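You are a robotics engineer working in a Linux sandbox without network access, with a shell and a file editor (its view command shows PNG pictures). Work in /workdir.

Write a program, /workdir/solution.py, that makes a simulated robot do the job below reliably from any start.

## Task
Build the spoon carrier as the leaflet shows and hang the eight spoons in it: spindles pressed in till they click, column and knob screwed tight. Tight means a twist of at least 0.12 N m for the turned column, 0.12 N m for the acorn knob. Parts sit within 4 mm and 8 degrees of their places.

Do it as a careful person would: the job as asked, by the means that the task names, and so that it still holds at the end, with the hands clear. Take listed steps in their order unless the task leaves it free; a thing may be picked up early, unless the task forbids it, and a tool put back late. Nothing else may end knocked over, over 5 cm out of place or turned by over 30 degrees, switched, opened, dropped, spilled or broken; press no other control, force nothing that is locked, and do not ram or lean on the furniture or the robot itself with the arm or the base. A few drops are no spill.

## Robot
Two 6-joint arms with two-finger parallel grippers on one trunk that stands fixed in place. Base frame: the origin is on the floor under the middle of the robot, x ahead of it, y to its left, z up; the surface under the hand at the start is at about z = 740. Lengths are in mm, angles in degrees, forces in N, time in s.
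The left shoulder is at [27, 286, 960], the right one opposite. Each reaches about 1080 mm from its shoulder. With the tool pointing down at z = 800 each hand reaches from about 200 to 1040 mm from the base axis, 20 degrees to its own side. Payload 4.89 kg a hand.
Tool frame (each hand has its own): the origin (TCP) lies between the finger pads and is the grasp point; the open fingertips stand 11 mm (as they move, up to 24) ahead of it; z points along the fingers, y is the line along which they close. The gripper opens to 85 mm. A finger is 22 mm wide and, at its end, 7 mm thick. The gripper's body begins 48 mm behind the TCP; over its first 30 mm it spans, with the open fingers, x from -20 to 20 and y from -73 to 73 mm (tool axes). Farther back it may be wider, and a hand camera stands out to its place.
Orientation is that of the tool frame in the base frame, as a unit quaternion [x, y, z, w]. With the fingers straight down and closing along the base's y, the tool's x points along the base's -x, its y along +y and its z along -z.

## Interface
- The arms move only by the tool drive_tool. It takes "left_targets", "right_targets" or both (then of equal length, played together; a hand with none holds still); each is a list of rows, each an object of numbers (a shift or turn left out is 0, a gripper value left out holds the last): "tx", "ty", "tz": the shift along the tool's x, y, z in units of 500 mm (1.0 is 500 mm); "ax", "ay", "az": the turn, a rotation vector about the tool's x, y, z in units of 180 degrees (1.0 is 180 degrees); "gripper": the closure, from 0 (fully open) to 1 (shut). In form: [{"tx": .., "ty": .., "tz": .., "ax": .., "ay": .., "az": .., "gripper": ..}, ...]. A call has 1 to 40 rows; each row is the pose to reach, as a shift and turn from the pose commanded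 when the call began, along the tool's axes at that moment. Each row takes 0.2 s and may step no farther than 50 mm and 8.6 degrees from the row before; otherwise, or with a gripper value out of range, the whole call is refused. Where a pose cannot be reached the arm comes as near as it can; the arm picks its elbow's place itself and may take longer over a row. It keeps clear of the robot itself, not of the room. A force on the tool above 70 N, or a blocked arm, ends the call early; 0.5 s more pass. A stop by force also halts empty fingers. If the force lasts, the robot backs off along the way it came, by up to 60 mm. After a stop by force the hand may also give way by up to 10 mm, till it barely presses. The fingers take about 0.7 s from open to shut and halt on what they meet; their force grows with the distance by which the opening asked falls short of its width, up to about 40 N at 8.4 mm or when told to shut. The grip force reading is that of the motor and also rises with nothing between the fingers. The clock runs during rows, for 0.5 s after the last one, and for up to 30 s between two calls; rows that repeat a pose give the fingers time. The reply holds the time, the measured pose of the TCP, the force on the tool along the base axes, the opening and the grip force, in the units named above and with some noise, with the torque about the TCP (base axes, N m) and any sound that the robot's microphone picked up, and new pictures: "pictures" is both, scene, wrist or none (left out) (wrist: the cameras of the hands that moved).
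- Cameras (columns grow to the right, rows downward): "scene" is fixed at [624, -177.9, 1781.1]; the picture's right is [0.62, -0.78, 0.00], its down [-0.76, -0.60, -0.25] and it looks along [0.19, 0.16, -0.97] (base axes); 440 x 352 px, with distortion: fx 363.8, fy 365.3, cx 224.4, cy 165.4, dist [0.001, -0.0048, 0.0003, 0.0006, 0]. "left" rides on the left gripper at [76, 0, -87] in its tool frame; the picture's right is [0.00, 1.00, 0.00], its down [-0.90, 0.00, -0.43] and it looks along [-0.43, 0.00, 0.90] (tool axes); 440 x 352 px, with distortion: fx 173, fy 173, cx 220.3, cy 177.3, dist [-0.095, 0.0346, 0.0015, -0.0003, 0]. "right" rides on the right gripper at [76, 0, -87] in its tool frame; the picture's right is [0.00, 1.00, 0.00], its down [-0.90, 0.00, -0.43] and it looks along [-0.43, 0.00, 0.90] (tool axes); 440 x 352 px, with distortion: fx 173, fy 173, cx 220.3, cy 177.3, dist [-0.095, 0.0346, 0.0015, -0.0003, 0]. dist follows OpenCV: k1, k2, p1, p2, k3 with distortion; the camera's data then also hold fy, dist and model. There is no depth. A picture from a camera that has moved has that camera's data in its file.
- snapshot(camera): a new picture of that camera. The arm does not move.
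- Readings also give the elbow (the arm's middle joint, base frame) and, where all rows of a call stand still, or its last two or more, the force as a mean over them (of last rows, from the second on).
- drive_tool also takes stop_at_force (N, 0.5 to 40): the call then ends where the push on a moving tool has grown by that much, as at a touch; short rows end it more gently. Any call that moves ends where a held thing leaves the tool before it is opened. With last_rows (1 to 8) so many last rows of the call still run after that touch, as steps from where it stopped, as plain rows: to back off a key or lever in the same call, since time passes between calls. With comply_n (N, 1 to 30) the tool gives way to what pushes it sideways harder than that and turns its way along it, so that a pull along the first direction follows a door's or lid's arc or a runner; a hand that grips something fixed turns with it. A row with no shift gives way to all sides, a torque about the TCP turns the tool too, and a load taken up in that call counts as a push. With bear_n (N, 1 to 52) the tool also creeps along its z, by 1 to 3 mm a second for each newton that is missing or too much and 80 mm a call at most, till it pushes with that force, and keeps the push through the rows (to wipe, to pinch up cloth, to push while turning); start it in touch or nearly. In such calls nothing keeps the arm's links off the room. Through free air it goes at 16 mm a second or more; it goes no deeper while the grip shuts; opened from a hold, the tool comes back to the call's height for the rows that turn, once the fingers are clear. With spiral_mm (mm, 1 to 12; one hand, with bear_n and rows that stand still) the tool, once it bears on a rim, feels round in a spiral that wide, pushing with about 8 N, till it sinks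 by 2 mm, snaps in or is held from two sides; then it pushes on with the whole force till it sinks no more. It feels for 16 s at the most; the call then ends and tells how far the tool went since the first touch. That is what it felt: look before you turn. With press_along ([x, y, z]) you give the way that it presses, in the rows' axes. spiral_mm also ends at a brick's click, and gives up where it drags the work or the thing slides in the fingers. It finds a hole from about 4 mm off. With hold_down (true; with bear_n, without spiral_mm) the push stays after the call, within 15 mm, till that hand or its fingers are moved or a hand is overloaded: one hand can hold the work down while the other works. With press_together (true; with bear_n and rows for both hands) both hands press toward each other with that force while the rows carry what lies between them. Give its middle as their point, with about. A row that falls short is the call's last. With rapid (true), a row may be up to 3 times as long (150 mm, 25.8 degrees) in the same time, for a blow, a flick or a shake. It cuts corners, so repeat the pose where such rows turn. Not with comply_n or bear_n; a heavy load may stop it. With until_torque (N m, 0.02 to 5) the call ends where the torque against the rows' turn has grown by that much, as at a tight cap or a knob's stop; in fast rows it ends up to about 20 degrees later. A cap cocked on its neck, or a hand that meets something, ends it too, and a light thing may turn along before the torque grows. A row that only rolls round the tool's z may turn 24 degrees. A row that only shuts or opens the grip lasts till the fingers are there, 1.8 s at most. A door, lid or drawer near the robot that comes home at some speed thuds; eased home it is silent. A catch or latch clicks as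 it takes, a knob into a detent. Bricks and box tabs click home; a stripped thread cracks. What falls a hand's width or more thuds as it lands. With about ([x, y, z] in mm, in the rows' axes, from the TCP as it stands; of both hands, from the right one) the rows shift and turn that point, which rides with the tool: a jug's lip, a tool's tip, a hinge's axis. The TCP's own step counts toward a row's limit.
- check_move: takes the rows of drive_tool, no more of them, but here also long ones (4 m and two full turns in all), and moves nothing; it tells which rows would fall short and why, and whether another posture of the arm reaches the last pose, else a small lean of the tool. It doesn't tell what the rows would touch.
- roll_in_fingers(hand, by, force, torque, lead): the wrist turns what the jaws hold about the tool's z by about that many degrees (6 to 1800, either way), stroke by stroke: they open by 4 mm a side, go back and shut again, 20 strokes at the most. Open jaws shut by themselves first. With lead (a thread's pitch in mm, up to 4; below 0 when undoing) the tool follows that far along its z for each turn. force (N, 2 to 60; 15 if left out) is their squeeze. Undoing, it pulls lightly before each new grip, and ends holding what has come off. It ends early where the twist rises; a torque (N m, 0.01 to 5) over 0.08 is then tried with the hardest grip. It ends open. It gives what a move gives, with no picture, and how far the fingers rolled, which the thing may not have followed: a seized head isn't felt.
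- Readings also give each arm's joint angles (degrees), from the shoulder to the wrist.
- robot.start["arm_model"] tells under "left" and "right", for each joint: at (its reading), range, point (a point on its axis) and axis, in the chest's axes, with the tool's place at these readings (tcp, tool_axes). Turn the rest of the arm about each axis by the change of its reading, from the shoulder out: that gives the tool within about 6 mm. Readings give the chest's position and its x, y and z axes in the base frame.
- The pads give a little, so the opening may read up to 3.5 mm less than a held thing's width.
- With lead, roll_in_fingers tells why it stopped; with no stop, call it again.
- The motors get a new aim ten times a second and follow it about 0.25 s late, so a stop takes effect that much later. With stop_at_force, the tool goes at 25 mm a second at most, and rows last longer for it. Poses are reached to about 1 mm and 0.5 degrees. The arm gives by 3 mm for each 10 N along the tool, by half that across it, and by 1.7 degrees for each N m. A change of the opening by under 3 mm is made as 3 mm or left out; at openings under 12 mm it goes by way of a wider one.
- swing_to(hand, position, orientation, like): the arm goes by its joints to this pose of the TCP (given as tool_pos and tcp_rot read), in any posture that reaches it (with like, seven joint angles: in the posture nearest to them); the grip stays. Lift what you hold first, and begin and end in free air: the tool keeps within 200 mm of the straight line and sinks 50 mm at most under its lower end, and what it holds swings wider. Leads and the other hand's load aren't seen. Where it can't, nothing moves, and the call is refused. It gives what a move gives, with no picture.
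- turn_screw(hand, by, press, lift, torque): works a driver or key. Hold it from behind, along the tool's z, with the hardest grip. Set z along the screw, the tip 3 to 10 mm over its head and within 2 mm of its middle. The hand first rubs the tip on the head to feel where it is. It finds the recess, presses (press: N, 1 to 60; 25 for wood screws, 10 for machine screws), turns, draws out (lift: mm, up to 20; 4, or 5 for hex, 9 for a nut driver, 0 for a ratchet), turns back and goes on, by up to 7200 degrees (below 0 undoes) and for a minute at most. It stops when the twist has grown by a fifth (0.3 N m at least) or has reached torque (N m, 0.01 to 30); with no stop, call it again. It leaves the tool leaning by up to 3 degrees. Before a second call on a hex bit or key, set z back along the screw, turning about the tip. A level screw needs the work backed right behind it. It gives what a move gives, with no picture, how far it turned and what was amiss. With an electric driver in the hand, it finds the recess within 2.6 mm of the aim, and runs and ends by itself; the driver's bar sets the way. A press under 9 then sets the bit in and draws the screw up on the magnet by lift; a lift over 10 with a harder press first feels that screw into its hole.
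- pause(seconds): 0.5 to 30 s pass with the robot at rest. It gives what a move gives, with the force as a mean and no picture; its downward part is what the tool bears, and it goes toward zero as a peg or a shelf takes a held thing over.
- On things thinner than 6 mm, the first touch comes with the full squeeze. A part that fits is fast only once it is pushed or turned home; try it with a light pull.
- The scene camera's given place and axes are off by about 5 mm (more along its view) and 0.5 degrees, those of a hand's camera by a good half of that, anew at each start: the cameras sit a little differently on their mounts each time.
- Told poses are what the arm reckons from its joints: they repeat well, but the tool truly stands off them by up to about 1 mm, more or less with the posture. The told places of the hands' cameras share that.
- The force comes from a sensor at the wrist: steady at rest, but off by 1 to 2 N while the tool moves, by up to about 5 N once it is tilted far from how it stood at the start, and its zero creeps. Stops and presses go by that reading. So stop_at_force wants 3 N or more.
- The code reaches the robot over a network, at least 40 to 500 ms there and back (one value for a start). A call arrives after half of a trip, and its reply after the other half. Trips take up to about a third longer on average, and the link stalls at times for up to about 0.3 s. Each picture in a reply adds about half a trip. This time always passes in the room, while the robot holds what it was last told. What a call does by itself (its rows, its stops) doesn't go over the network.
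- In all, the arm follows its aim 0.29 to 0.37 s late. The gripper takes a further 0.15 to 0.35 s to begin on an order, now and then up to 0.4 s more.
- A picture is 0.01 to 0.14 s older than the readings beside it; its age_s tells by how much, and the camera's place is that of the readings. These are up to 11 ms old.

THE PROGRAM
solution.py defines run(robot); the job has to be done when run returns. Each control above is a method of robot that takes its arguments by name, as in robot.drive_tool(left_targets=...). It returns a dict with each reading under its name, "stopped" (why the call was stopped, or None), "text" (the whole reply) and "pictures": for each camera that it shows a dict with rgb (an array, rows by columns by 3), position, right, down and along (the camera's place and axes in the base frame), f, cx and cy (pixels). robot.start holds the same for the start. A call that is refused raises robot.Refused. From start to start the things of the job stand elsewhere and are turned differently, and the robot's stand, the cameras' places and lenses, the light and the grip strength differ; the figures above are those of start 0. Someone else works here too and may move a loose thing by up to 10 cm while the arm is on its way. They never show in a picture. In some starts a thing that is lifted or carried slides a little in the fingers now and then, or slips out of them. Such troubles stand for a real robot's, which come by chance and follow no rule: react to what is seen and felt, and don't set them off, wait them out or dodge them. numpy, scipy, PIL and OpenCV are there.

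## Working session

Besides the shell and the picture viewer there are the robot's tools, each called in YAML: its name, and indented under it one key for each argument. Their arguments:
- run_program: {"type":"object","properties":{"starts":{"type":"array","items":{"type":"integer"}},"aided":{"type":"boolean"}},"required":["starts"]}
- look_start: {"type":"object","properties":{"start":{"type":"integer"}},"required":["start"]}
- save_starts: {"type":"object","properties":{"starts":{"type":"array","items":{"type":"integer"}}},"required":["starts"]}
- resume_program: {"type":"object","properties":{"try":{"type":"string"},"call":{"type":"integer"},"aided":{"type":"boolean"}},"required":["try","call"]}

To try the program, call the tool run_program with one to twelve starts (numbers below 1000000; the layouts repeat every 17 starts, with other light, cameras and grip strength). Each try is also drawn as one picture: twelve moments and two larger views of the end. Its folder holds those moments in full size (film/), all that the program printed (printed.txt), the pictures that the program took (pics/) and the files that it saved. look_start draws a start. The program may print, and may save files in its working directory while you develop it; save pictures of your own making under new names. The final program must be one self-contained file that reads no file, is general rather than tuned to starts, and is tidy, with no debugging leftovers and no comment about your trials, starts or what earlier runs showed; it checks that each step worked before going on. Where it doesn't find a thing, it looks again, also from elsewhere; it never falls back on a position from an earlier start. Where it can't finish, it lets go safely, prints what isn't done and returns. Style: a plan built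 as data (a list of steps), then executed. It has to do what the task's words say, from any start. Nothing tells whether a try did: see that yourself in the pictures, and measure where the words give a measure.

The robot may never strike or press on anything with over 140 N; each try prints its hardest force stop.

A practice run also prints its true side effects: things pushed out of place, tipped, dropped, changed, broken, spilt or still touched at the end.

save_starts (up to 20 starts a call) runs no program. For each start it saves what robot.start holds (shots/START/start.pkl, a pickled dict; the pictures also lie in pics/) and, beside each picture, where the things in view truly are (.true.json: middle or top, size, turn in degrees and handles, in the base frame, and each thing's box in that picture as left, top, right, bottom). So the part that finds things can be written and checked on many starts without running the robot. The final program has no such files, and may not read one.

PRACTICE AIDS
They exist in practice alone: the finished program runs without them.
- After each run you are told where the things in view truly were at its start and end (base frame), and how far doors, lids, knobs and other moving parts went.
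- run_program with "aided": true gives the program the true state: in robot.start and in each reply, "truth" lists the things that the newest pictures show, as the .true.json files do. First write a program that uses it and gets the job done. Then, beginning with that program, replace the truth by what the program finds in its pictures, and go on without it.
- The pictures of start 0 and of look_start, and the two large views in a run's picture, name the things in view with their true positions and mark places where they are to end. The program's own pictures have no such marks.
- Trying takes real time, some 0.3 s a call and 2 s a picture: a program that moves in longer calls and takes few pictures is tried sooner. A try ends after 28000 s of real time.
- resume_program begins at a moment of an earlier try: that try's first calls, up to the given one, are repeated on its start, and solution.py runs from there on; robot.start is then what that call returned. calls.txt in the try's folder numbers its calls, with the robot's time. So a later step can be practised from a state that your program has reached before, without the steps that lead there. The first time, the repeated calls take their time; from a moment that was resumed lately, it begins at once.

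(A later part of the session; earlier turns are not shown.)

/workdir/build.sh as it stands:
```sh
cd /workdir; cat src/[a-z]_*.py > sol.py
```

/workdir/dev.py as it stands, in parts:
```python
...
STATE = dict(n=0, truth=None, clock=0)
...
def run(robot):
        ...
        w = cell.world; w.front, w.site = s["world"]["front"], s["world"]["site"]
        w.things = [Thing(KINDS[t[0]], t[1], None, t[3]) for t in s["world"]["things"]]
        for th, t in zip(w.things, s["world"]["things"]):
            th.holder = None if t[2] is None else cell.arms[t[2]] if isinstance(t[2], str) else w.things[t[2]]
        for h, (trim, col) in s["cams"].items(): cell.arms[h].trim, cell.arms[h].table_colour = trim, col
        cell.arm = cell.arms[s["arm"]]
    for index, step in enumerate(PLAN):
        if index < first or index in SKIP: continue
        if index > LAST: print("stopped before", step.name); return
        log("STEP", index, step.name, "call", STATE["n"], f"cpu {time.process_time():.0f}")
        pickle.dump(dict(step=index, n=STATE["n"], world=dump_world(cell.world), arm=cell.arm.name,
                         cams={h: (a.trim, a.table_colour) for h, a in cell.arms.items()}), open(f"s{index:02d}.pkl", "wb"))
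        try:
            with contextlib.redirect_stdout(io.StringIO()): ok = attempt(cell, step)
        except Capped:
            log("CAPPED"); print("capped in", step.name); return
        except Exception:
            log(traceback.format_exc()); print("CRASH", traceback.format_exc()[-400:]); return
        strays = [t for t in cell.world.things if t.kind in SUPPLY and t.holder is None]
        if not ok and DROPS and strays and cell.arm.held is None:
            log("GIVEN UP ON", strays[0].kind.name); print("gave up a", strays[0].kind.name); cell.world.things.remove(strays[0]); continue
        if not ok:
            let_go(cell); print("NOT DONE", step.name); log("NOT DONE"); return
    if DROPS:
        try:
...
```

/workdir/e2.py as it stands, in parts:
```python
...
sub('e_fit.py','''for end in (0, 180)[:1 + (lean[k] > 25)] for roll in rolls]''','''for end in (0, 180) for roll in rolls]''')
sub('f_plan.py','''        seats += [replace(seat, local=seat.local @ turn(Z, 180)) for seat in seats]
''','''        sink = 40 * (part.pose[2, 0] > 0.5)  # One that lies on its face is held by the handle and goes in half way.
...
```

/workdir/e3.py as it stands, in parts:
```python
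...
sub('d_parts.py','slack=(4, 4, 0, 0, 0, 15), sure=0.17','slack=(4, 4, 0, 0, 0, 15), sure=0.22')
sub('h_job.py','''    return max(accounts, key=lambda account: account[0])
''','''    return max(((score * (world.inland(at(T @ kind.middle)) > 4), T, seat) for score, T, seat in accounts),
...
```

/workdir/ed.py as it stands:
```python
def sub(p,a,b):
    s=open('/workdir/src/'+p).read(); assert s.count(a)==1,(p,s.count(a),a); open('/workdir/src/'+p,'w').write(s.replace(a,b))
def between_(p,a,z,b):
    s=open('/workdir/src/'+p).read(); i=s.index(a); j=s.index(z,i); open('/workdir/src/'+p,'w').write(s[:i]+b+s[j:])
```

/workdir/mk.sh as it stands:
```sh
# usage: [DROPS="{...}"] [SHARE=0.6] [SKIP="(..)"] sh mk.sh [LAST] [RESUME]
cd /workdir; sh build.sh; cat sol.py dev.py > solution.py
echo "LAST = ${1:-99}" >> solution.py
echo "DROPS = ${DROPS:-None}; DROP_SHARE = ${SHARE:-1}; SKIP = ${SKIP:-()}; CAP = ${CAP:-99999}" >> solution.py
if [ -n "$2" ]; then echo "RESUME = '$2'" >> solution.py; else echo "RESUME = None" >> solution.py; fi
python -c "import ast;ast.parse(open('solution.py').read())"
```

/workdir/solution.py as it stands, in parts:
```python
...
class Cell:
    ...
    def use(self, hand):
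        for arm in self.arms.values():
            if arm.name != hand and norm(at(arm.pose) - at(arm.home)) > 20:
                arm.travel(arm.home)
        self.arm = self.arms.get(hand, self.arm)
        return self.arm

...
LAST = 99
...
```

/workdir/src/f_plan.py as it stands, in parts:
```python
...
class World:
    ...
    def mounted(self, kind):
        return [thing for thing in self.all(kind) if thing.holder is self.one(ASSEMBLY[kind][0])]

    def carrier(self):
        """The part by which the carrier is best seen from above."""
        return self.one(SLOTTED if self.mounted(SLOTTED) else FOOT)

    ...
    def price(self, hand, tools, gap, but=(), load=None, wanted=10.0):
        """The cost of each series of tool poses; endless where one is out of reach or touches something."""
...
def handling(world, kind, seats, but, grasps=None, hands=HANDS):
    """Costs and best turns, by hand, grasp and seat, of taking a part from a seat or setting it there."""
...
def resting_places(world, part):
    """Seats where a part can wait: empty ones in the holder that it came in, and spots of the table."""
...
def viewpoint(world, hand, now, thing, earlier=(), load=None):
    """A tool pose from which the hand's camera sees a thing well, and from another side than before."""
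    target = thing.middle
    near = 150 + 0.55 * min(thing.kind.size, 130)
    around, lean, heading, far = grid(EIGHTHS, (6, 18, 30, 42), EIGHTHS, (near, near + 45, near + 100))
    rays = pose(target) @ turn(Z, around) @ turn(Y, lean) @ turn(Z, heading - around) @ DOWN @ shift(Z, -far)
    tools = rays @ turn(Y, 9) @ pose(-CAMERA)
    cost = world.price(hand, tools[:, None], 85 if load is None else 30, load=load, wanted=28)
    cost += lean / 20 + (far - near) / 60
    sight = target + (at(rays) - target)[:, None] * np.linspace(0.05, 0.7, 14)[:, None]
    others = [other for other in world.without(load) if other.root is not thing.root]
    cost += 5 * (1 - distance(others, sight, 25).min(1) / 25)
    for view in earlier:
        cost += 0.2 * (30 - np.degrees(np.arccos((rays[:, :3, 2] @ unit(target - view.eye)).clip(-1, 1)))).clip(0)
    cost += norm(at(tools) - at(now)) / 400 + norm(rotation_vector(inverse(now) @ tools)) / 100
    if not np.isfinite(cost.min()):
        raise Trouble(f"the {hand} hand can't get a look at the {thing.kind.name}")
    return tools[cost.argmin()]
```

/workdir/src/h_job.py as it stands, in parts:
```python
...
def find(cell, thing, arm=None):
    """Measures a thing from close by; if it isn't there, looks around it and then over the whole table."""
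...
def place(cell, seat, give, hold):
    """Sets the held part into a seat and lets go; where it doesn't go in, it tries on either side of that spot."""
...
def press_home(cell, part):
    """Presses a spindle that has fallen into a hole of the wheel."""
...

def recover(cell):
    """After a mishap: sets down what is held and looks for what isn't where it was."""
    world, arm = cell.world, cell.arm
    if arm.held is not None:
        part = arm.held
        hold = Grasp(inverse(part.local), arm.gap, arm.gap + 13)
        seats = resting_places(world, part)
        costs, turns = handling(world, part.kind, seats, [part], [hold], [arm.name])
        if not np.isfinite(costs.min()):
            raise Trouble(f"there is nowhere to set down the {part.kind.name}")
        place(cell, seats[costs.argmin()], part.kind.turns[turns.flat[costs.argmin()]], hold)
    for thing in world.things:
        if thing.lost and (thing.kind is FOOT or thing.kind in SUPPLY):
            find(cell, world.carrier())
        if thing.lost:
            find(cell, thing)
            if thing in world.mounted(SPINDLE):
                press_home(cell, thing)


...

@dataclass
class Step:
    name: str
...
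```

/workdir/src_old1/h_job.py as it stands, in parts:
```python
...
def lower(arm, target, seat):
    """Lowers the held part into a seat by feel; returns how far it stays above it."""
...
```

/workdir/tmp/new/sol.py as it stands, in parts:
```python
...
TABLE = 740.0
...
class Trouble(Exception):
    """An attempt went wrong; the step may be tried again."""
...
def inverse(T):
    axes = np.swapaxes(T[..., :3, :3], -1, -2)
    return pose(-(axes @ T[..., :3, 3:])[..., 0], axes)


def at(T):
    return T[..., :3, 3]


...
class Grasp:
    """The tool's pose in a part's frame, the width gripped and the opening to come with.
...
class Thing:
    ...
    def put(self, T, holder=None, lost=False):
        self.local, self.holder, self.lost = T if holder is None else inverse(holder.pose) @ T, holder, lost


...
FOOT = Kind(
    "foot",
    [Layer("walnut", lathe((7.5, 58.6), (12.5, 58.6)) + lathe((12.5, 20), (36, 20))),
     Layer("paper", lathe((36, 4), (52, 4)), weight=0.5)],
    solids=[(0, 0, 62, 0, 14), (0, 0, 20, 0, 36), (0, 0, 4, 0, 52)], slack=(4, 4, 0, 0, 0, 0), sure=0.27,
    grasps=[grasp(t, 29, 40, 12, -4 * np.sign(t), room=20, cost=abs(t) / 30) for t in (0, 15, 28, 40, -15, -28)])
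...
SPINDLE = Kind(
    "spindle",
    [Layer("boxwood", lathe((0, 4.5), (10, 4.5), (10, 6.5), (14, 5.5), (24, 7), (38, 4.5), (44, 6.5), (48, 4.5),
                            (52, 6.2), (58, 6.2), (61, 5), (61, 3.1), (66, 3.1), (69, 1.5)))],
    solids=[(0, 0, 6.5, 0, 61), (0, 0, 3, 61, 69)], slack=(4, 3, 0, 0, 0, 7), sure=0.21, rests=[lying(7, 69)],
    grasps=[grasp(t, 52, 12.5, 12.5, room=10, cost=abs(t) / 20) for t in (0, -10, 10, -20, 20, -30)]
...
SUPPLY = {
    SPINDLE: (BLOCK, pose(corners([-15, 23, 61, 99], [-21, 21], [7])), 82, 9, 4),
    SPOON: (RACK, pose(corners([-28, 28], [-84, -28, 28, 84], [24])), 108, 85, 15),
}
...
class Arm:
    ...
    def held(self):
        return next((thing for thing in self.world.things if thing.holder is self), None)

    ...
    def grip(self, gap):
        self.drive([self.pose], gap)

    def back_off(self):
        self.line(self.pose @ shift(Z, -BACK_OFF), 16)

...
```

```bash
cd /workdir && export OMP_NUM_THREADS=1 OPENBLAS_NUM_THREADS=1; cat > e4.py <<'EOF'
from ed import *
sub('f_plan.py','''    cost = world.price(hand, tools[:, None], 85 if load is None else 30, load=load, wanted=28)
''','''    gaps = (85, 45, 0) if load is None else (30,)
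    cost = np.max([world.price(hand, tools[:, None], gap, load=load, wanted=28) for gap in gaps], 0)
''')
between_('h_job.py','def recover','@dataclass\nclass Step','''def set_down(cell):
    """Puts the held part in a place where it can wait."""
    world, arm, part = cell.world, cell.arm, cell.arm.held
    hold = Grasp(inverse(part.local), arm.gap, min(arm.gap + 13, 85))
    seats = resting_places(world, part)
    costs, turns = handling(world, part.kind, seats, [part], [hold], [arm.name])
    if not np.isfinite(costs.min()):
        raise Trouble(f"there is nowhere to set down the {part.kind.name}")
    place(cell, seats[costs.argmin()], part.kind.turns[turns.flat[costs.argmin()]], hold)


def recover(cell):
    """After a mishap: sets down what is held and looks for what isn't where it was."""
    if cell.arm.held is not None:
        set_down(cell)
    for thing in cell.world.things:
        if thing.lost and (thing.kind is FOOT or thing.kind in SUPPLY):
            find(cell, cell.world.carrier())
        if thing.lost:
            find(cell, thing)
            if thing in cell.world.mounted(SPINDLE):
                press_home(cell, thing)


def lower_and_open(cell):
    arm = cell.arm
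    arm.lower(at(arm.pose)[2] - TABLE - 10)
    arm.held.put(arm.held.pose)
    arm.grip(min(arm.gap + 16, 85))
    arm.back_off()


def let_go(cell):
    """Sets down what is still held, or else lowers it till it touches, and takes both hands away."""
    for action in (set_down, lower_and_open, clear_hands):
        try:
            if cell.arm.held is not None or action is clear_hands:
                action(cell)
        except Trouble as trouble:
            print(f"While letting go: {trouble}.")


''')
EOF
PYTHONPATH=. python e4.py; DROPS="{'spindle':5}" SKIP="(2,)" CAP=2200 sh mk.sh 12; python sigcheck.py | grep -v " top$"; python x1.py 028_start68 & python fake.py 0 9; wait
```

```text
028_start68 slott 1 small 0 foot 0 colum 2 knob 1 spind 1 spoon 1
knob 0.32993289884531274 True
spindle block 0.5576052358985837 True
spoon 0.05134915300626052 True
spindle 0.446113979053708 True
slotted wheel 0.6023860077063242 True
0 OK [692. -16.] 1124s 68pics cpu70 sma>:l0/0/0 foo>:l4/0/0 kno>:r8/2/0 col>:l101/5/4 col:l5/0/0 slo:l0/0/0 spi:l1/0/0 spi:l0/0/0 spi:l0/0/0 spi:l0/0/0 spi:l0/0/0 spi:l1/0/0 spi:l1/0/0 spi:l3/1/2 sma:l0/0/0 kno:r0/0/0 spo:r0/3/1 spo:r0/3/2 spo:r3/3/2 spo:r4/3/2 spo:r3/0/1 spo:r8/2/2 spo:r8/2/2 spo:r3/0/1
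9 OK [684.  88.] 1131s 69pics cpu89 col>:l4/0/0 foo>:l4/1/0 kno>:r14/3/1 kno>:l5/0/0 col:l4/0/0 slo:l0/0/0 spi:l0/0/0 spi:l0/0/0 spi:l0/0/0 spi:l0/0/0 spi:l0/0/0 spi:l1/0/0 spi:l1/0/0 spi:l3/1/2 sma:l3/1/1 kno:l0/0/0 spo:r0/3/1 spo:r0/3/1 spo:r3/0/1 spo:r8/2/2 spo:l3/0/2 spo:r9/1/1 spo:r9/1/1 spo:l3/1/2
```

```bash
cd /workdir && python - <<'EOF'
s=open('dev.py').read()
s=s.replace('''        if index > LAST: print("stopped before", step.name); return
''','''        if index > LAST:
            try:
                globals()["CAP"] = 99999; find(cell, cell.world.carrier())
                tr = STATE["truth"]; tr = tr["things"] if isinstance(tr, dict) else tr
                print("spindles z/tilt", *[f"{t['centre'][2]:.0f}/{t['tilt']}" for t in tr if t["name"] == "turned spindle"])
                cell.use(None)
            except Trouble: pass
            print("stopped before", step.name); return
''')
open('dev.py','w').write(s)
EOF
DROPS="{'spindle':5}" SKIP="(2,)" CAP=2200 sh mk.sh 12; tail -3 solution.py
```

```text
LAST = 12
DROPS = {'spindle':5}; DROP_SHARE = 1; SKIP = (2,); CAP = 2200
RESUME = None
```

run_program:
  starts: [107,108,109,110,111,112,113,114,115,116,117,118]
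  aided: true

```text
start 107: the program ran to its end; ended at 1497 s after 600 calls; force stops 0; side effects: none; picture: runs/034_start107/film.png
truly, at the start (base frame, mm): round foot middle [927.0, -17.0, 766.0], turned -26.0 degrees; slotted wheel middle [745.0, 382.0, 751.0], turned -99.0 degrees; small wheel middle [763.0, 3.0, 751.0], turned -169.0 degrees; boxwood spoon middle [742.0, -187.0, 829.0], turned -63.0 degrees; boxwood spoon middle [767.0, -237.0, 829.0], turned -63.0 degrees; boxwood spoon middle [792.0, -287.0, 829.0], turned -63.0 degrees; boxwood spoon middle [817.0, -337.0, 829.0], turned -63.0 degrees; boxwood spoon middle [792.0, -162.0, 829.0], turned -63.0 degrees; boxwood spoon middle [817.0, -212.0, 829.0], turned -63.0 degrees; boxwood spoon middle [842.0, -262.0, 829.0], turned -63.0 degrees; boxwood spoon middle [867.0, -312.0, 829.0], turned -63.0 degrees; turned column middle [912.0, 408.0, 755.0], turned 81.0 degrees; acorn knob middle [724.0, 228.0, 753.0], turned 84.0 degrees; turned spindle middle [873.0, 275.0, 781.0], turned -99.0 degrees; turned spindle middle [867.0, 238.0, 781.0], turned -99.0 degrees; turned spindle middle [861.0, 200.0, 781.0], turned -99.0 degrees
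truly, at the end (base frame, mm): round foot middle [686.0, 26.0, 766.0], turned -10.0 degrees; slotted wheel middle [686.0, 26.0, 865.0], turned 175.0 degrees; small wheel middle [697.0, -350.0, 751.0], turned 179.0 degrees; boxwood spoon middle [742.0, -187.0, 829.0], turned -63.0 degrees; boxwood spoon middle [767.0, -237.0, 829.0], turned -63.0 degrees; boxwood spoon middle [792.0, -287.0, 829.0], turned -63.0 degrees; boxwood spoon middle [817.0, -337.0, 829.0], turned -63.0 degrees; boxwood spoon middle [792.0, -162.0, 829.0], turned -63.0 degrees; boxwood spoon middle [817.0, -212.0, 829.0], turned -63.0 degrees; boxwood spoon middle [842.0, -262.0, 829.0], turned -63.0 degrees; boxwood spoon middle [867.0, -312.0, 829.0], turned -63.0 degrees; turned column middle [686.0, 26.0, 865.0], turned 134.0 degrees; acorn knob middle [696.0, 231.0, 754.0], turned 175.0 degrees; turned spindle middle [650.0, 45.0, 890.0], turned -77.0 degrees; turned spindle middle [698.0, -13.0, 890.0], turned 113.0 degrees; turned spindle middle [647.0, 14.0, 890.0], turned -155.0 degrees
spindles z/tilt 890/0 890/0 890/0
stopped before set the small wheel onto the spindles

start 108: the program ran to its end; ended at 1324 s after 555 calls; force stops 0; side effects: none; picture: runs/034_start108/film.png
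truly, at the start (base frame, mm): round foot middle [910.0, -124.0, 766.0], turned 107.0 degrees; slotted wheel middle [734.0, 329.0, 751.0], turned 16.0 degrees; small wheel middle [734.0, -14.0, 751.0], turned -142.0 degrees; boxwood spoon middle [895.0, -269.0, 829.0], turned -104.0 degrees; boxwood spoon middle [882.0, -323.0, 829.0], turned -104.0 degrees; boxwood spoon middle [869.0, -378.0, 829.0], turned -104.0 degrees; boxwood spoon middle [856.0, -432.0, 829.0], turned -104.0 degrees; boxwood spoon middle [950.0, -282.0, 829.0], turned -104.0 degrees; boxwood spoon middle [936.0, -336.0, 829.0], turned -104.0 degrees; boxwood spoon middle [923.0, -391.0, 829.0], turned -104.0 degrees; boxwood spoon middle [910.0, -445.0, 829.0], turned -104.0 degrees; turned column middle [1006.0, 6.0, 755.0], turned 50.0 degrees; acorn knob middle [678.0, -404.0, 753.0], turned 133.0 degrees; turned spindle middle [877.0, 190.0, 781.0], turned -89.0 degrees; turned spindle middle [877.0, 152.0, 781.0], turned -89.0 degrees; turned spindle middle [878.0, 114.0, 781.0], turned -89.0 degrees
truly, at the end (base frame, mm): round foot middle [693.0, -16.0, 766.0], turned 108.0 degrees; slotted wheel middle [693.0, -16.0, 865.0], turned 48.0 degrees; small wheel middle [772.0, -275.0, 751.0], turned 179.0 degrees; boxwood spoon middle [895.0, -269.0, 829.0], turned -104.0 degrees; boxwood spoon middle [882.0, -323.0, 829.0], turned -104.0 degrees; boxwood spoon middle [869.0, -378.0, 829.0], turned -104.0 degrees; boxwood spoon middle [856.0, -432.0, 829.0], turned -104.0 degrees; boxwood spoon middle [950.0, -282.0, 829.0], turned -104.0 degrees; boxwood spoon middle [936.0, -336.0, 829.0], turned -104.0 degrees; boxwood spoon middle [923.0, -391.0, 829.0], turned -104.0 degrees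; boxwood spoon middle [910.0, -445.0, 829.0], turned -104.0 degrees; turned column middle [693.0, -16.0, 865.0], turned 106.0 degrees; acorn knob middle [678.0, -404.0, 753.0], turned 133.0 degrees; turned spindle middle [707.0, 23.0, 890.0], turned -116.0 degrees; turned spindle middle [655.0, -2.0, 890.0], turned 49.0 degrees; turned spindle middle [730.0, 2.0, 890.0], turned 18.0 degrees
spindles z/tilt 890/0 890/0 890/0
stopped before set the small wheel onto the spindles

start 109: the program ran to its end; ended at 1465 s after 594 calls; force stops 0; side effects: none; picture: runs/034_start109/film.png
truly, at the start (base frame, mm): round foot middle [848.0, 12.0, 766.0], turned -79.0 degrees; slotted wheel middle [722.0, 309.0, 751.0], turned 178.0 degrees; small wheel middle [698.0, -31.0, 751.0], turned -89.0 degrees; boxwood spoon middle [777.0, -203.0, 829.0], turned -75.0 degrees; boxwood spoon middle [791.0, -258.0, 829.0], turned -75.0 degrees; boxwood spoon middle [806.0, -312.0, 829.0], turned -75.0 degrees; boxwood spoon middle [820.0, -366.0, 829.0], turned -75.0 degrees; boxwood spoon middle [831.0, -189.0, 829.0], turned -75.0 degrees; boxwood spoon middle [846.0, -243.0, 829.0], turned -75.0 degrees; boxwood spoon middle [860.0, -297.0, 829.0], turned -75.0 degrees; boxwood spoon middle [874.0, -352.0, 829.0], turned -75.0 degrees; turned column middle [756.0, 137.0, 755.0], turned -3.0 degrees; acorn knob middle [884.0, -95.0, 753.0], turned 161.0 degrees; turned spindle middle [907.0, 296.0, 781.0], turned -97.0 degrees; turned spindle middle [902.0, 259.0, 781.0], turned -97.0 degrees; turned spindle middle [897.0, 221.0, 781.0], turned -97.0 degrees
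truly, at the end (base frame, mm): round foot middle [691.0, -17.0, 766.0], turned -79.0 degrees; slotted wheel middle [691.0, -16.0, 865.0], turned -134.0 degrees; small wheel middle [695.0, -324.0, 751.0], turned -91.0 degrees; boxwood spoon middle [777.0, -203.0, 829.0], turned -75.0 degrees; boxwood spoon middle [791.0, -258.0, 829.0], turned -75.0 degrees; boxwood spoon middle [806.0, -312.0, 829.0], turned -75.0 degrees; boxwood spoon middle [820.0, -366.0, 829.0], turned -75.0 degrees; boxwood spoon middle [831.0, -189.0, 829.0], turned -75.0 degrees; boxwood spoon middle [846.0, -243.0, 829.0], turned -75.0 degrees; boxwood spoon middle [860.0, -297.0, 829.0], turned -75.0 degrees; boxwood spoon middle [874.0, -352.0, 829.0], turned -75.0 degrees; turned column middle [691.0, -17.0, 865.0], turned 157.0 degrees; acorn knob middle [884.0, -95.0, 753.0], turned 161.0 degrees; turned spindle middle [653.0, -1.0, 890.0], turned -42.0 degrees; turned spindle middle [707.0, -54.0, 890.0], turned 122.0 degrees; turned spindle middle [856.0, 308.0, 752.0], turned -85.0 degrees
gave up a spindle
spindles z/tilt 890/0 890/0 752/105
stopped before set the small wheel onto the spindles

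start 110: the program ran to its end; ended at 1577 s after 642 calls; force stops 0; side effects: sc spindle0 on the floor; picture: runs/034_start110/film.png
truly, at the start (base frame, mm): round foot middle [947.0, 19.0, 766.0], turned -78.0 degrees; slotted wheel middle [717.0, 314.0, 751.0], turned 153.0 degrees; small wheel middle [715.0, 41.0, 751.0], turned 37.0 degrees; boxwood spoon middle [776.0, -198.0, 829.0], turned -71.0 degrees; boxwood spoon middle [794.0, -251.0, 829.0], turned -71.0 degrees; boxwood spoon middle [812.0, -304.0, 829.0], turned -71.0 degrees; boxwood spoon middle [830.0, -357.0, 829.0], turned -71.0 degrees; boxwood spoon middle [829.0, -179.0, 829.0], turned -71.0 degrees; boxwood spoon middle [847.0, -232.0, 829.0], turned -71.0 degrees; boxwood spoon middle [865.0, -285.0, 829.0], turned -71.0 degrees; boxwood spoon middle [883.0, -338.0, 829.0], turned -71.0 degrees; turned column middle [1004.0, 239.0, 755.0], turned -24.0 degrees; acorn knob middle [737.0, -75.0, 753.0], turned -42.0 degrees; turned spindle middle [903.0, 264.0, 781.0], turned -94.0 degrees; turned spindle middle [901.0, 227.0, 781.0], turned -94.0 degrees; turned spindle middle [899.0, 189.0, 781.0], turned -94.0 degrees
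truly, at the end (base frame, mm): round foot middle [690.0, 58.0, 766.0], turned -35.0 degrees; slotted wheel middle [690.0, 59.0, 865.0], turned 52.0 degrees; small wheel middle [694.0, -350.0, 751.0], turned 0.0 degrees; boxwood spoon middle [776.0, -198.0, 829.0], turned -71.0 degrees; boxwood spoon middle [794.0, -251.0, 829.0], turned -71.0 degrees; boxwood spoon middle [812.0, -304.0, 829.0], turned -71.0 degrees; boxwood spoon middle [830.0, -357.0, 829.0], turned -71.0 degrees; boxwood spoon middle [829.0, -179.0, 829.0], turned -71.0 degrees; boxwood spoon middle [847.0, -232.0, 829.0], turned -71.0 degrees; boxwood spoon middle [865.0, -285.0, 829.0], turned -71.0 degrees; boxwood spoon middle [883.0, -338.0, 829.0], turned -71.0 degrees; turned column middle [690.0, 58.0, 865.0], turned 16.0 degrees; acorn knob middle [737.0, -75.0, 753.0], turned -42.0 degrees; turned spindle middle [494.0, 418.0, 6.0], turned 58.0 degrees; turned spindle middle [651.0, 70.0, 890.0], turned -43.0 degrees; turned spindle middle [710.0, 23.0, 890.0], turned -145.0 degrees
gave up a spindle
spindles z/tilt 6/91 890/0 890/0
stopped before set the small wheel onto the spindles

start 111: the program ran to its end; ended at 1937 s after 755 calls; force stops 0; side effects: none; picture: runs/034_start111/film.png
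truly, at the start (base frame, mm): round foot middle [965.0, 71.0, 766.0], turned 75.0 degrees; slotted wheel middle [744.0, 456.0, 751.0], turned 20.0 degrees; small wheel middle [715.0, 216.0, 751.0], turned -52.0 degrees; boxwood spoon middle [777.0, -81.0, 829.0], turned -93.0 degrees; boxwood spoon middle [774.0, -137.0, 829.0], turned -93.0 degrees; boxwood spoon middle [771.0, -193.0, 829.0], turned -93.0 degrees; boxwood spoon middle [768.0, -248.0, 829.0], turned -93.0 degrees; boxwood spoon middle [833.0, -84.0, 829.0], turned -93.0 degrees; boxwood spoon middle [830.0, -140.0, 829.0], turned -93.0 degrees; boxwood spoon middle [827.0, -196.0, 829.0], turned -93.0 degrees; boxwood spoon middle [824.0, -252.0, 829.0], turned -93.0 degrees; turned column middle [769.0, 145.0, 755.0], turned 67.0 degrees; acorn knob middle [922.0, -169.0, 753.0], turned 87.0 degrees; turned spindle middle [898.0, 319.0, 781.0], turned -84.0 degrees; turned spindle middle [902.0, 281.0, 781.0], turned -84.0 degrees; turned spindle middle [906.0, 243.0, 781.0], turned -84.0 degrees
truly, at the end (base frame, mm): round foot middle [691.0, 89.0, 766.0], turned 74.0 degrees; slotted wheel middle [691.0, 90.0, 865.0], turned 5.0 degrees; small wheel middle [715.0, 217.0, 751.0], turned -52.0 degrees; boxwood spoon middle [777.0, -81.0, 829.0], turned -93.0 degrees; boxwood spoon middle [774.0, -137.0, 829.0], turned -93.0 degrees; boxwood spoon middle [771.0, -193.0, 829.0], turned -93.0 degrees; boxwood spoon middle [768.0, -248.0, 829.0], turned -93.0 degrees; boxwood spoon middle [833.0, -84.0, 829.0], turned -93.0 degrees; boxwood spoon middle [830.0, -140.0, 829.0], turned -93.0 degrees; boxwood spoon middle [827.0, -196.0, 829.0], turned -93.0 degrees; boxwood spoon middle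 [824.0, -252.0, 829.0], turned -93.0 degrees; turned column middle [691.0, 89.0, 865.0], turned -49.0 degrees; acorn knob middle [922.0, -169.0, 753.0], turned 87.0 degrees; turned spindle middle [727.0, 109.0, 890.0], turned -18.0 degrees; turned spindle middle [730.0, 78.0, 890.0], turned -69.0 degrees; turned spindle middle [679.0, 51.0, 890.0], turned -175.0 degrees
gave up a spindle
spindles z/tilt 890/0 890/0 890/0
stopped before set the small wheel onto the spindles

start 112: the program ran to its end; ended at 106 s after 47 calls; force stops 0; side effects: none; picture: runs/034_start112/film.png
truly, at the start (base frame, mm): round foot middle [984.0, 77.0, 766.0], turned 92.0 degrees; slotted wheel middle [706.0, 317.0, 751.0], turned -34.0 degrees; small wheel middle [772.0, 79.0, 751.0], turned 94.0 degrees; boxwood spoon middle [860.0, -134.0, 829.0], turned -113.0 degrees; boxwood spoon middle [838.0, -186.0, 829.0], turned -113.0 degrees; boxwood spoon middle [816.0, -237.0, 829.0], turned -113.0 degrees; boxwood spoon middle [794.0, -289.0, 829.0], turned -113.0 degrees; boxwood spoon middle [912.0, -156.0, 829.0], turned -113.0 degrees; boxwood spoon middle [890.0, -208.0, 829.0], turned -113.0 degrees; boxwood spoon middle [868.0, -259.0, 829.0], turned -113.0 degrees; boxwood spoon middle [846.0, -311.0, 829.0], turned -113.0 degrees; turned column middle [1016.0, 288.0, 770.0], turned -70.0 degrees; acorn knob middle [709.0, -126.0, 753.0], turned -157.0 degrees; turned spindle middle [878.0, 334.0, 781.0], turned -91.0 degrees; turned spindle middle [878.0, 296.0, 781.0], turned -91.0 degrees; turned spindle middle [877.0, 258.0, 781.0], turned -91.0 degrees
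truly, at the end (base frame, mm): round foot middle [984.0, 77.0, 766.0], turned 92.0 degrees; slotted wheel middle [706.0, 317.0, 751.0], turned -34.0 degrees; small wheel middle [772.0, 79.0, 751.0], turned 94.0 degrees; boxwood spoon middle [860.0, -134.0, 829.0], turned -113.0 degrees; boxwood spoon middle [838.0, -186.0, 829.0], turned -113.0 degrees; boxwood spoon middle [816.0, -237.0, 829.0], turned -113.0 degrees; boxwood spoon middle [794.0, -289.0, 829.0], turned -113.0 degrees; boxwood spoon middle [912.0, -156.0, 829.0], turned -113.0 degrees; boxwood spoon middle [890.0, -208.0, 829.0], turned -113.0 degrees; boxwood spoon middle [868.0, -259.0, 829.0], turned -113.0 degrees; boxwood spoon middle [846.0, -311.0, 829.0], turned -113.0 degrees; turned column middle [1016.0, 288.0, 770.0], turned -70.0 degrees; acorn knob middle [709.0, -126.0, 753.0], turned -157.0 degrees; turned spindle middle [878.0, 334.0, 781.0], turned -91.0 degrees; turned spindle middle [878.0, 296.0, 781.0], turned -91.0 degrees; turned spindle middle [877.0, 258.0, 781.0], turned -91.0 degrees
NOT DONE find the parts

start 113: the program ran to its end; ended at 1491 s after 592 calls; force stops 0; side effects: sc spindle1 on the floor; picture: runs/034_start113/film.png
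truly, at the start (base frame, mm): round foot middle [687.0, -292.0, 766.0], turned 144.0 degrees; slotted wheel middle [729.0, 429.0, 751.0], turned -150.0 degrees; small wheel middle [722.0, 149.0, 751.0], turned 37.0 degrees; boxwood spoon middle [841.0, -193.0, 829.0], turned -82.0 degrees; boxwood spoon middle [848.0, -248.0, 829.0], turned -82.0 degrees; boxwood spoon middle [856.0, -304.0, 829.0], turned -82.0 degrees; boxwood spoon middle [864.0, -359.0, 829.0], turned -82.0 degrees; boxwood spoon middle [896.0, -185.0, 829.0], turned -82.0 degrees; boxwood spoon middle [904.0, -241.0, 829.0], turned -82.0 degrees; boxwood spoon middle [911.0, -296.0, 829.0], turned -82.0 degrees; boxwood spoon middle [919.0, -352.0, 829.0], turned -82.0 degrees; turned column middle [965.0, 50.0, 755.0], turned 30.0 degrees; acorn knob middle [829.0, -26.0, 753.0], turned -174.0 degrees; turned spindle middle [895.0, 276.0, 781.0], turned -98.0 degrees; turned spindle middle [890.0, 238.0, 781.0], turned -98.0 degrees; turned spindle middle [885.0, 200.0, 781.0], turned -98.0 degrees
truly, at the end (base frame, mm): round foot middle [686.0, -20.0, 766.0], turned 146.0 degrees; slotted wheel middle [687.0, -20.0, 865.0], turned -136.0 degrees; small wheel middle [722.0, 149.0, 751.0], turned 37.0 degrees; boxwood spoon middle [841.0, -193.0, 829.0], turned -82.0 degrees; boxwood spoon middle [848.0, -248.0, 829.0], turned -82.0 degrees; boxwood spoon middle [856.0, -304.0, 829.0], turned -82.0 degrees; boxwood spoon middle [864.0, -359.0, 829.0], turned -82.0 degrees; boxwood spoon middle [896.0, -185.0, 829.0], turned -82.0 degrees; boxwood spoon middle [904.0, -241.0, 829.0], turned -82.0 degrees; boxwood spoon middle [911.0, -296.0, 829.0], turned -82.0 degrees; boxwood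 spoon middle [919.0, -352.0, 829.0], turned -82.0 degrees; turned column middle [686.0, -20.0, 865.0], turned 178.0 degrees; acorn knob middle [829.0, -26.0, 753.0], turned -174.0 degrees; turned spindle middle [649.0, -3.0, 890.0], turned -73.0 degrees; turned spindle middle [450.0, 350.0, 6.0], turned -156.0 degrees; turned spindle middle [648.0, -35.0, 890.0], turned 47.0 degrees
gave up a spindle
spindles z/tilt 890/0 6/91 890/0
stopped before set the small wheel onto the spindles

start 114: the program ran to its end; ended at 1068 s after 442 calls; force stops 0; side effects: none; picture: runs/034_start114/film.png
truly, at the start (base frame, mm): round foot middle [886.0, 68.0, 766.0], turned -116.0 degrees; slotted wheel middle [701.0, 472.0, 751.0], turned 34.0 degrees; small wheel middle [697.0, 217.0, 751.0], turned 71.0 degrees; boxwood spoon middle [828.0, -126.0, 829.0], turned -107.0 degrees; boxwood spoon middle [812.0, -180.0, 829.0], turned -107.0 degrees; boxwood spoon middle [796.0, -233.0, 829.0], turned -107.0 degrees; boxwood spoon middle [780.0, -287.0, 829.0], turned -107.0 degrees; boxwood spoon middle [882.0, -142.0, 829.0], turned -107.0 degrees; boxwood spoon middle [865.0, -196.0, 829.0], turned -107.0 degrees; boxwood spoon middle [849.0, -249.0, 829.0], turned -107.0 degrees; boxwood spoon middle [833.0, -303.0, 829.0], turned -107.0 degrees; turned column middle [1059.0, 303.0, 755.0], turned 140.0 degrees; acorn knob middle [980.0, -101.0, 753.0], turned -42.0 degrees; turned spindle middle [884.0, 365.0, 781.0], turned -89.0 degrees; turned spindle middle [885.0, 327.0, 781.0], turned -89.0 degrees; turned spindle middle [885.0, 289.0, 781.0], turned -89.0 degrees
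truly, at the end (base frame, mm): round foot middle [688.0, 25.0, 766.0], turned -120.0 degrees; slotted wheel middle [688.0, 25.0, 865.0], turned -90.0 degrees; small wheel middle [697.0, 217.0, 751.0], turned 71.0 degrees; boxwood spoon middle [828.0, -126.0, 829.0], turned -107.0 degrees; boxwood spoon middle [812.0, -180.0, 829.0], turned -107.0 degrees; boxwood spoon middle [796.0, -233.0, 829.0], turned -107.0 degrees; boxwood spoon middle [780.0, -287.0, 829.0], turned -107.0 degrees; boxwood spoon middle [882.0, -142.0, 829.0], turned -107.0 degrees; boxwood spoon middle [865.0, -196.0, 829.0], turned -107.0 degrees; boxwood spoon middle [849.0, -249.0, 829.0], turned -107.0 degrees; boxwood spoon middle [833.0, -303.0, 829.0], turned -107.0 degrees; turned column middle [688.0, 25.0, 865.0], turned -46.0 degrees; acorn knob middle [980.0, -101.0, 753.0], turned -42.0 degrees; turned spindle middle [703.0, -13.0, 890.0], turned 134.0 degrees; turned spindle middle [726.0, 40.0, 890.0], turned -32.0 degrees; turned spindle middle [726.0, 9.0, 890.0], turned 15.0 degrees
spindles z/tilt 890/0 890/0 890/0
stopped before set the small wheel onto the spindles

start 115: the program ran to its end; ended at 1819 s after 695 calls; force stops 0; side effects: none; picture: runs/034_start115/film.png
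truly, at the start (base frame, mm): round foot middle [776.0, 86.0, 766.0], turned 96.0 degrees; slotted wheel middle [703.0, 564.0, 751.0], turned 155.0 degrees; small wheel middle [751.0, 260.0, 751.0], turned 154.0 degrees; boxwood spoon middle [800.0, -111.0, 829.0], turned -72.0 degrees; boxwood spoon middle [818.0, -164.0, 829.0], turned -72.0 degrees; boxwood spoon middle [835.0, -217.0, 829.0], turned -72.0 degrees; boxwood spoon middle [853.0, -271.0, 829.0], turned -72.0 degrees; boxwood spoon middle [853.0, -93.0, 829.0], turned -72.0 degrees; boxwood spoon middle [871.0, -147.0, 829.0], turned -72.0 degrees; boxwood spoon middle [888.0, -200.0, 829.0], turned -72.0 degrees; boxwood spoon middle [906.0, -253.0, 829.0], turned -72.0 degrees; turned column middle [909.0, 482.0, 761.0], turned 30.0 degrees; acorn knob middle [925.0, 23.0, 753.0], turned -54.0 degrees; turned spindle middle [884.0, 358.0, 781.0], turned -96.0 degrees; turned spindle middle [880.0, 320.0, 781.0], turned -96.0 degrees; turned spindle middle [876.0, 282.0, 781.0], turned -96.0 degrees
truly, at the end (base frame, mm): round foot middle [693.0, 55.0, 766.0], turned 97.0 degrees; slotted wheel middle [692.0, 56.0, 865.0], turned 49.0 degrees; small wheel middle [751.0, 260.0, 751.0], turned 154.0 degrees; boxwood spoon middle [800.0, -111.0, 829.0], turned -72.0 degrees; boxwood spoon middle [818.0, -164.0, 829.0], turned -72.0 degrees; boxwood spoon middle [835.0, -217.0, 829.0], turned -72.0 degrees; boxwood spoon middle [853.0, -271.0, 829.0], turned -72.0 degrees; boxwood spoon middle [853.0, -93.0, 829.0], turned -72.0 degrees; boxwood spoon middle [871.0, -147.0, 829.0], turned -72.0 degrees; boxwood spoon middle [888.0, -200.0, 829.0], turned -72.0 degrees; boxwood spoon middle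 [906.0, -253.0, 829.0], turned -72.0 degrees; turned column middle [693.0, 55.0, 865.0], turned 131.0 degrees; acorn knob middle [946.0, 38.0, 754.0], turned 37.0 degrees; turned spindle middle [680.0, 17.0, 890.0], turned 153.0 degrees; turned spindle middle [656.0, 37.0, 890.0], turned -10.0 degrees; turned spindle middle [729.0, 74.0, 890.0], turned -68.0 degrees
spindles z/tilt 890/0 890/0 890/0
stopped before set the small wheel onto the spindles

start 116: the program ran to its end; ended at 1393 s after 522 calls; force stops 0; side effects: none; picture: runs/034_start116/film.png
truly, at the start (base frame, mm): round foot middle [998.0, -7.0, 766.0], turned -94.0 degrees; slotted wheel middle [721.0, 444.0, 751.0], turned -132.0 degrees; small wheel middle [737.0, 215.0, 751.0], turned -1.0 degrees; boxwood spoon middle [687.0, -101.0, 829.0], turned -57.0 degrees; boxwood spoon middle [717.0, -149.0, 829.0], turned -57.0 degrees; boxwood spoon middle [747.0, -196.0, 829.0], turned -57.0 degrees; boxwood spoon middle [777.0, -243.0, 829.0], turned -57.0 degrees; boxwood spoon middle [734.0, -71.0, 829.0], turned -57.0 degrees; boxwood spoon middle [764.0, -118.0, 829.0], turned -57.0 degrees; boxwood spoon middle [794.0, -166.0, 829.0], turned -57.0 degrees; boxwood spoon middle [824.0, -213.0, 829.0], turned -57.0 degrees; turned column middle [859.0, 143.0, 755.0], turned -155.0 degrees; acorn knob middle [730.0, 101.0, 753.0], turned -153.0 degrees; turned spindle middle [879.0, 341.0, 781.0], turned -89.0 degrees; turned spindle middle [879.0, 303.0, 781.0], turned -89.0 degrees; turned spindle middle [880.0, 265.0, 781.0], turned -89.0 degrees
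truly, at the end (base frame, mm): round foot middle [685.0, 90.0, 766.0], turned 149.0 degrees; slotted wheel middle [684.0, 90.0, 865.0], turned -126.0 degrees; small wheel middle [737.0, 215.0, 751.0], turned -1.0 degrees; boxwood spoon middle [687.0, -101.0, 829.0], turned -57.0 degrees; boxwood spoon middle [717.0, -149.0, 829.0], turned -57.0 degrees; boxwood spoon middle [747.0, -196.0, 829.0], turned -57.0 degrees; boxwood spoon middle [777.0, -243.0, 829.0], turned -57.0 degrees; boxwood spoon middle [734.0, -71.0, 829.0], turned -57.0 degrees; boxwood spoon middle [764.0, -118.0, 829.0], turned -57.0 degrees; boxwood spoon middle [794.0, -166.0, 829.0], turned -57.0 degrees; boxwood spoon middle [824.0, -213.0, 829.0], turned -57.0 degrees; turned column middle [685.0, 90.0, 865.0], turned -135.0 degrees; acorn knob middle [771.0, -350.0, 759.0], turned -65.0 degrees; turned spindle middle [724.0, 80.0, 890.0], turned -112.0 degrees; turned spindle middle [675.0, 50.0, 890.0], turned -96.0 degrees; turned spindle middle [694.0, 129.0, 890.0], turned -100.0 degrees
gave up a spindle
spindles z/tilt 890/0 890/0 890/0
stopped before set the small wheel onto the spindles

start 117: the program ran to its end; ended at 1647 s after 652 calls; force stops 0; side effects: none; picture: runs/034_start117/film.png
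truly, at the start (base frame, mm): round foot middle [904.0, 106.0, 766.0], turned 3.0 degrees; slotted wheel middle [708.0, 500.0, 751.0], turned -173.0 degrees; small wheel middle [700.0, 116.0, 751.0], turned -159.0 degrees; boxwood spoon middle [880.0, -47.0, 829.0], turned -107.0 degrees; boxwood spoon middle [864.0, -101.0, 829.0], turned -107.0 degrees; boxwood spoon middle [848.0, -154.0, 829.0], turned -107.0 degrees; boxwood spoon middle [831.0, -208.0, 829.0], turned -107.0 degrees; boxwood spoon middle [934.0, -63.0, 829.0], turned -107.0 degrees; boxwood spoon middle [917.0, -117.0, 829.0], turned -107.0 degrees; boxwood spoon middle [901.0, -171.0, 829.0], turned -107.0 degrees; boxwood spoon middle [885.0, -224.0, 829.0], turned -107.0 degrees; turned column middle [706.0, 381.0, 756.0], turned -158.0 degrees; acorn knob middle [797.0, -336.0, 753.0], turned -58.0 degrees; turned spindle middle [868.0, 398.0, 781.0], turned -103.0 degrees; turned spindle middle [859.0, 361.0, 781.0], turned -103.0 degrees; turned spindle middle [851.0, 324.0, 781.0], turned -103.0 degrees
truly, at the end (base frame, mm): round foot middle [693.0, -15.0, 766.0], turned -11.0 degrees; slotted wheel middle [694.0, -16.0, 865.0], turned -135.0 degrees; small wheel middle [700.0, 116.0, 751.0], turned -159.0 degrees; boxwood spoon middle [880.0, -47.0, 829.0], turned -107.0 degrees; boxwood spoon middle [864.0, -101.0, 829.0], turned -107.0 degrees; boxwood spoon middle [848.0, -154.0, 829.0], turned -107.0 degrees; boxwood spoon middle [831.0, -208.0, 829.0], turned -107.0 degrees; boxwood spoon middle [934.0, -63.0, 829.0], turned -107.0 degrees; boxwood spoon middle [917.0, -117.0, 829.0], turned -107.0 degrees; boxwood spoon middle [901.0, -171.0, 829.0], turned -107.0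 degrees; boxwood spoon middle [885.0, -224.0, 829.0], turned -107.0 degrees; turned column middle [693.0, -15.0, 865.0], turned 173.0 degrees; acorn knob middle [797.0, -336.0, 753.0], turned -58.0 degrees; turned spindle middle [656.0, 0.0, 890.0], turned -80.0 degrees; turned spindle middle [732.0, 0.0, 890.0], turned -74.0 degrees; turned spindle middle [656.0, -32.0, 890.0], turned -166.0 degrees
spindles z/tilt 890/0 890/0 890/0
stopped before set the small wheel onto the spindles

start 118: the program ran to its end; ended at 1474 s after 552 calls; force stops 0; side effects: none; picture: runs/034_start118/film.png
truly, at the start (base frame, mm): round foot middle [715.0, -196.0, 766.0], turned -84.0 degrees; slotted wheel middle [706.0, 359.0, 751.0], turned -103.0 degrees; small wheel middle [680.0, 125.0, 751.0], turned 21.0 degrees; boxwood spoon middle [828.0, -233.0, 829.0], turned -90.0 degrees; boxwood spoon middle [828.0, -289.0, 829.0], turned -90.0 degrees; boxwood spoon middle [828.0, -345.0, 829.0], turned -90.0 degrees; boxwood spoon middle [828.0, -401.0, 829.0], turned -90.0 degrees; boxwood spoon middle [884.0, -233.0, 829.0], turned -90.0 degrees; boxwood spoon middle [884.0, -289.0, 829.0], turned -90.0 degrees; boxwood spoon middle [884.0, -345.0, 829.0], turned -90.0 degrees; boxwood spoon middle [884.0, -401.0, 829.0], turned -90.0 degrees; turned column middle [855.0, 353.0, 771.0], turned 129.0 degrees; acorn knob middle [871.0, -120.0, 753.0], turned -69.0 degrees; turned spindle middle [888.0, 301.0, 781.0], turned -81.0 degrees; turned spindle middle [894.0, 264.0, 781.0], turned -81.0 degrees; turned spindle middle [900.0, 226.0, 781.0], turned -81.0 degrees
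truly, at the end (base frame, mm): round foot middle [694.0, -15.0, 766.0], turned -86.0 degrees; slotted wheel middle [694.0, -16.0, 865.0], turned -57.0 degrees; small wheel middle [680.0, 125.0, 751.0], turned 21.0 degrees; boxwood spoon middle [828.0, -233.0, 829.0], turned -90.0 degrees; boxwood spoon middle [828.0, -289.0, 829.0], turned -90.0 degrees; boxwood spoon middle [828.0, -345.0, 829.0], turned -90.0 degrees; boxwood spoon middle [828.0, -401.0, 829.0], turned -90.0 degrees; boxwood spoon middle [884.0, -233.0, 829.0], turned -90.0 degrees; boxwood spoon middle [884.0, -289.0, 829.0], turned -90.0 degrees; boxwood spoon middle [884.0, -345.0, 829.0], turned -90.0 degrees; boxwood spoon middle [884.0, -401.0, 829.0], turned -90.0 degrees; turned column middle [694.0, -15.0, 865.0], turned 166.0 degrees; acorn knob middle [871.0, -120.0, 753.0], turned -69.0 degrees; turned spindle middle [660.0, 7.0, 890.0], turned 51.0 degrees; turned spindle middle [671.0, -50.0, 890.0], turned -118.0 degrees; turned spindle middle [728.0, -39.0, 890.0], turned -78.0 degrees
gave up a spindle
spindles z/tilt 890/0 890/0 890/0
stopped before set the small wheel onto the spindles
```

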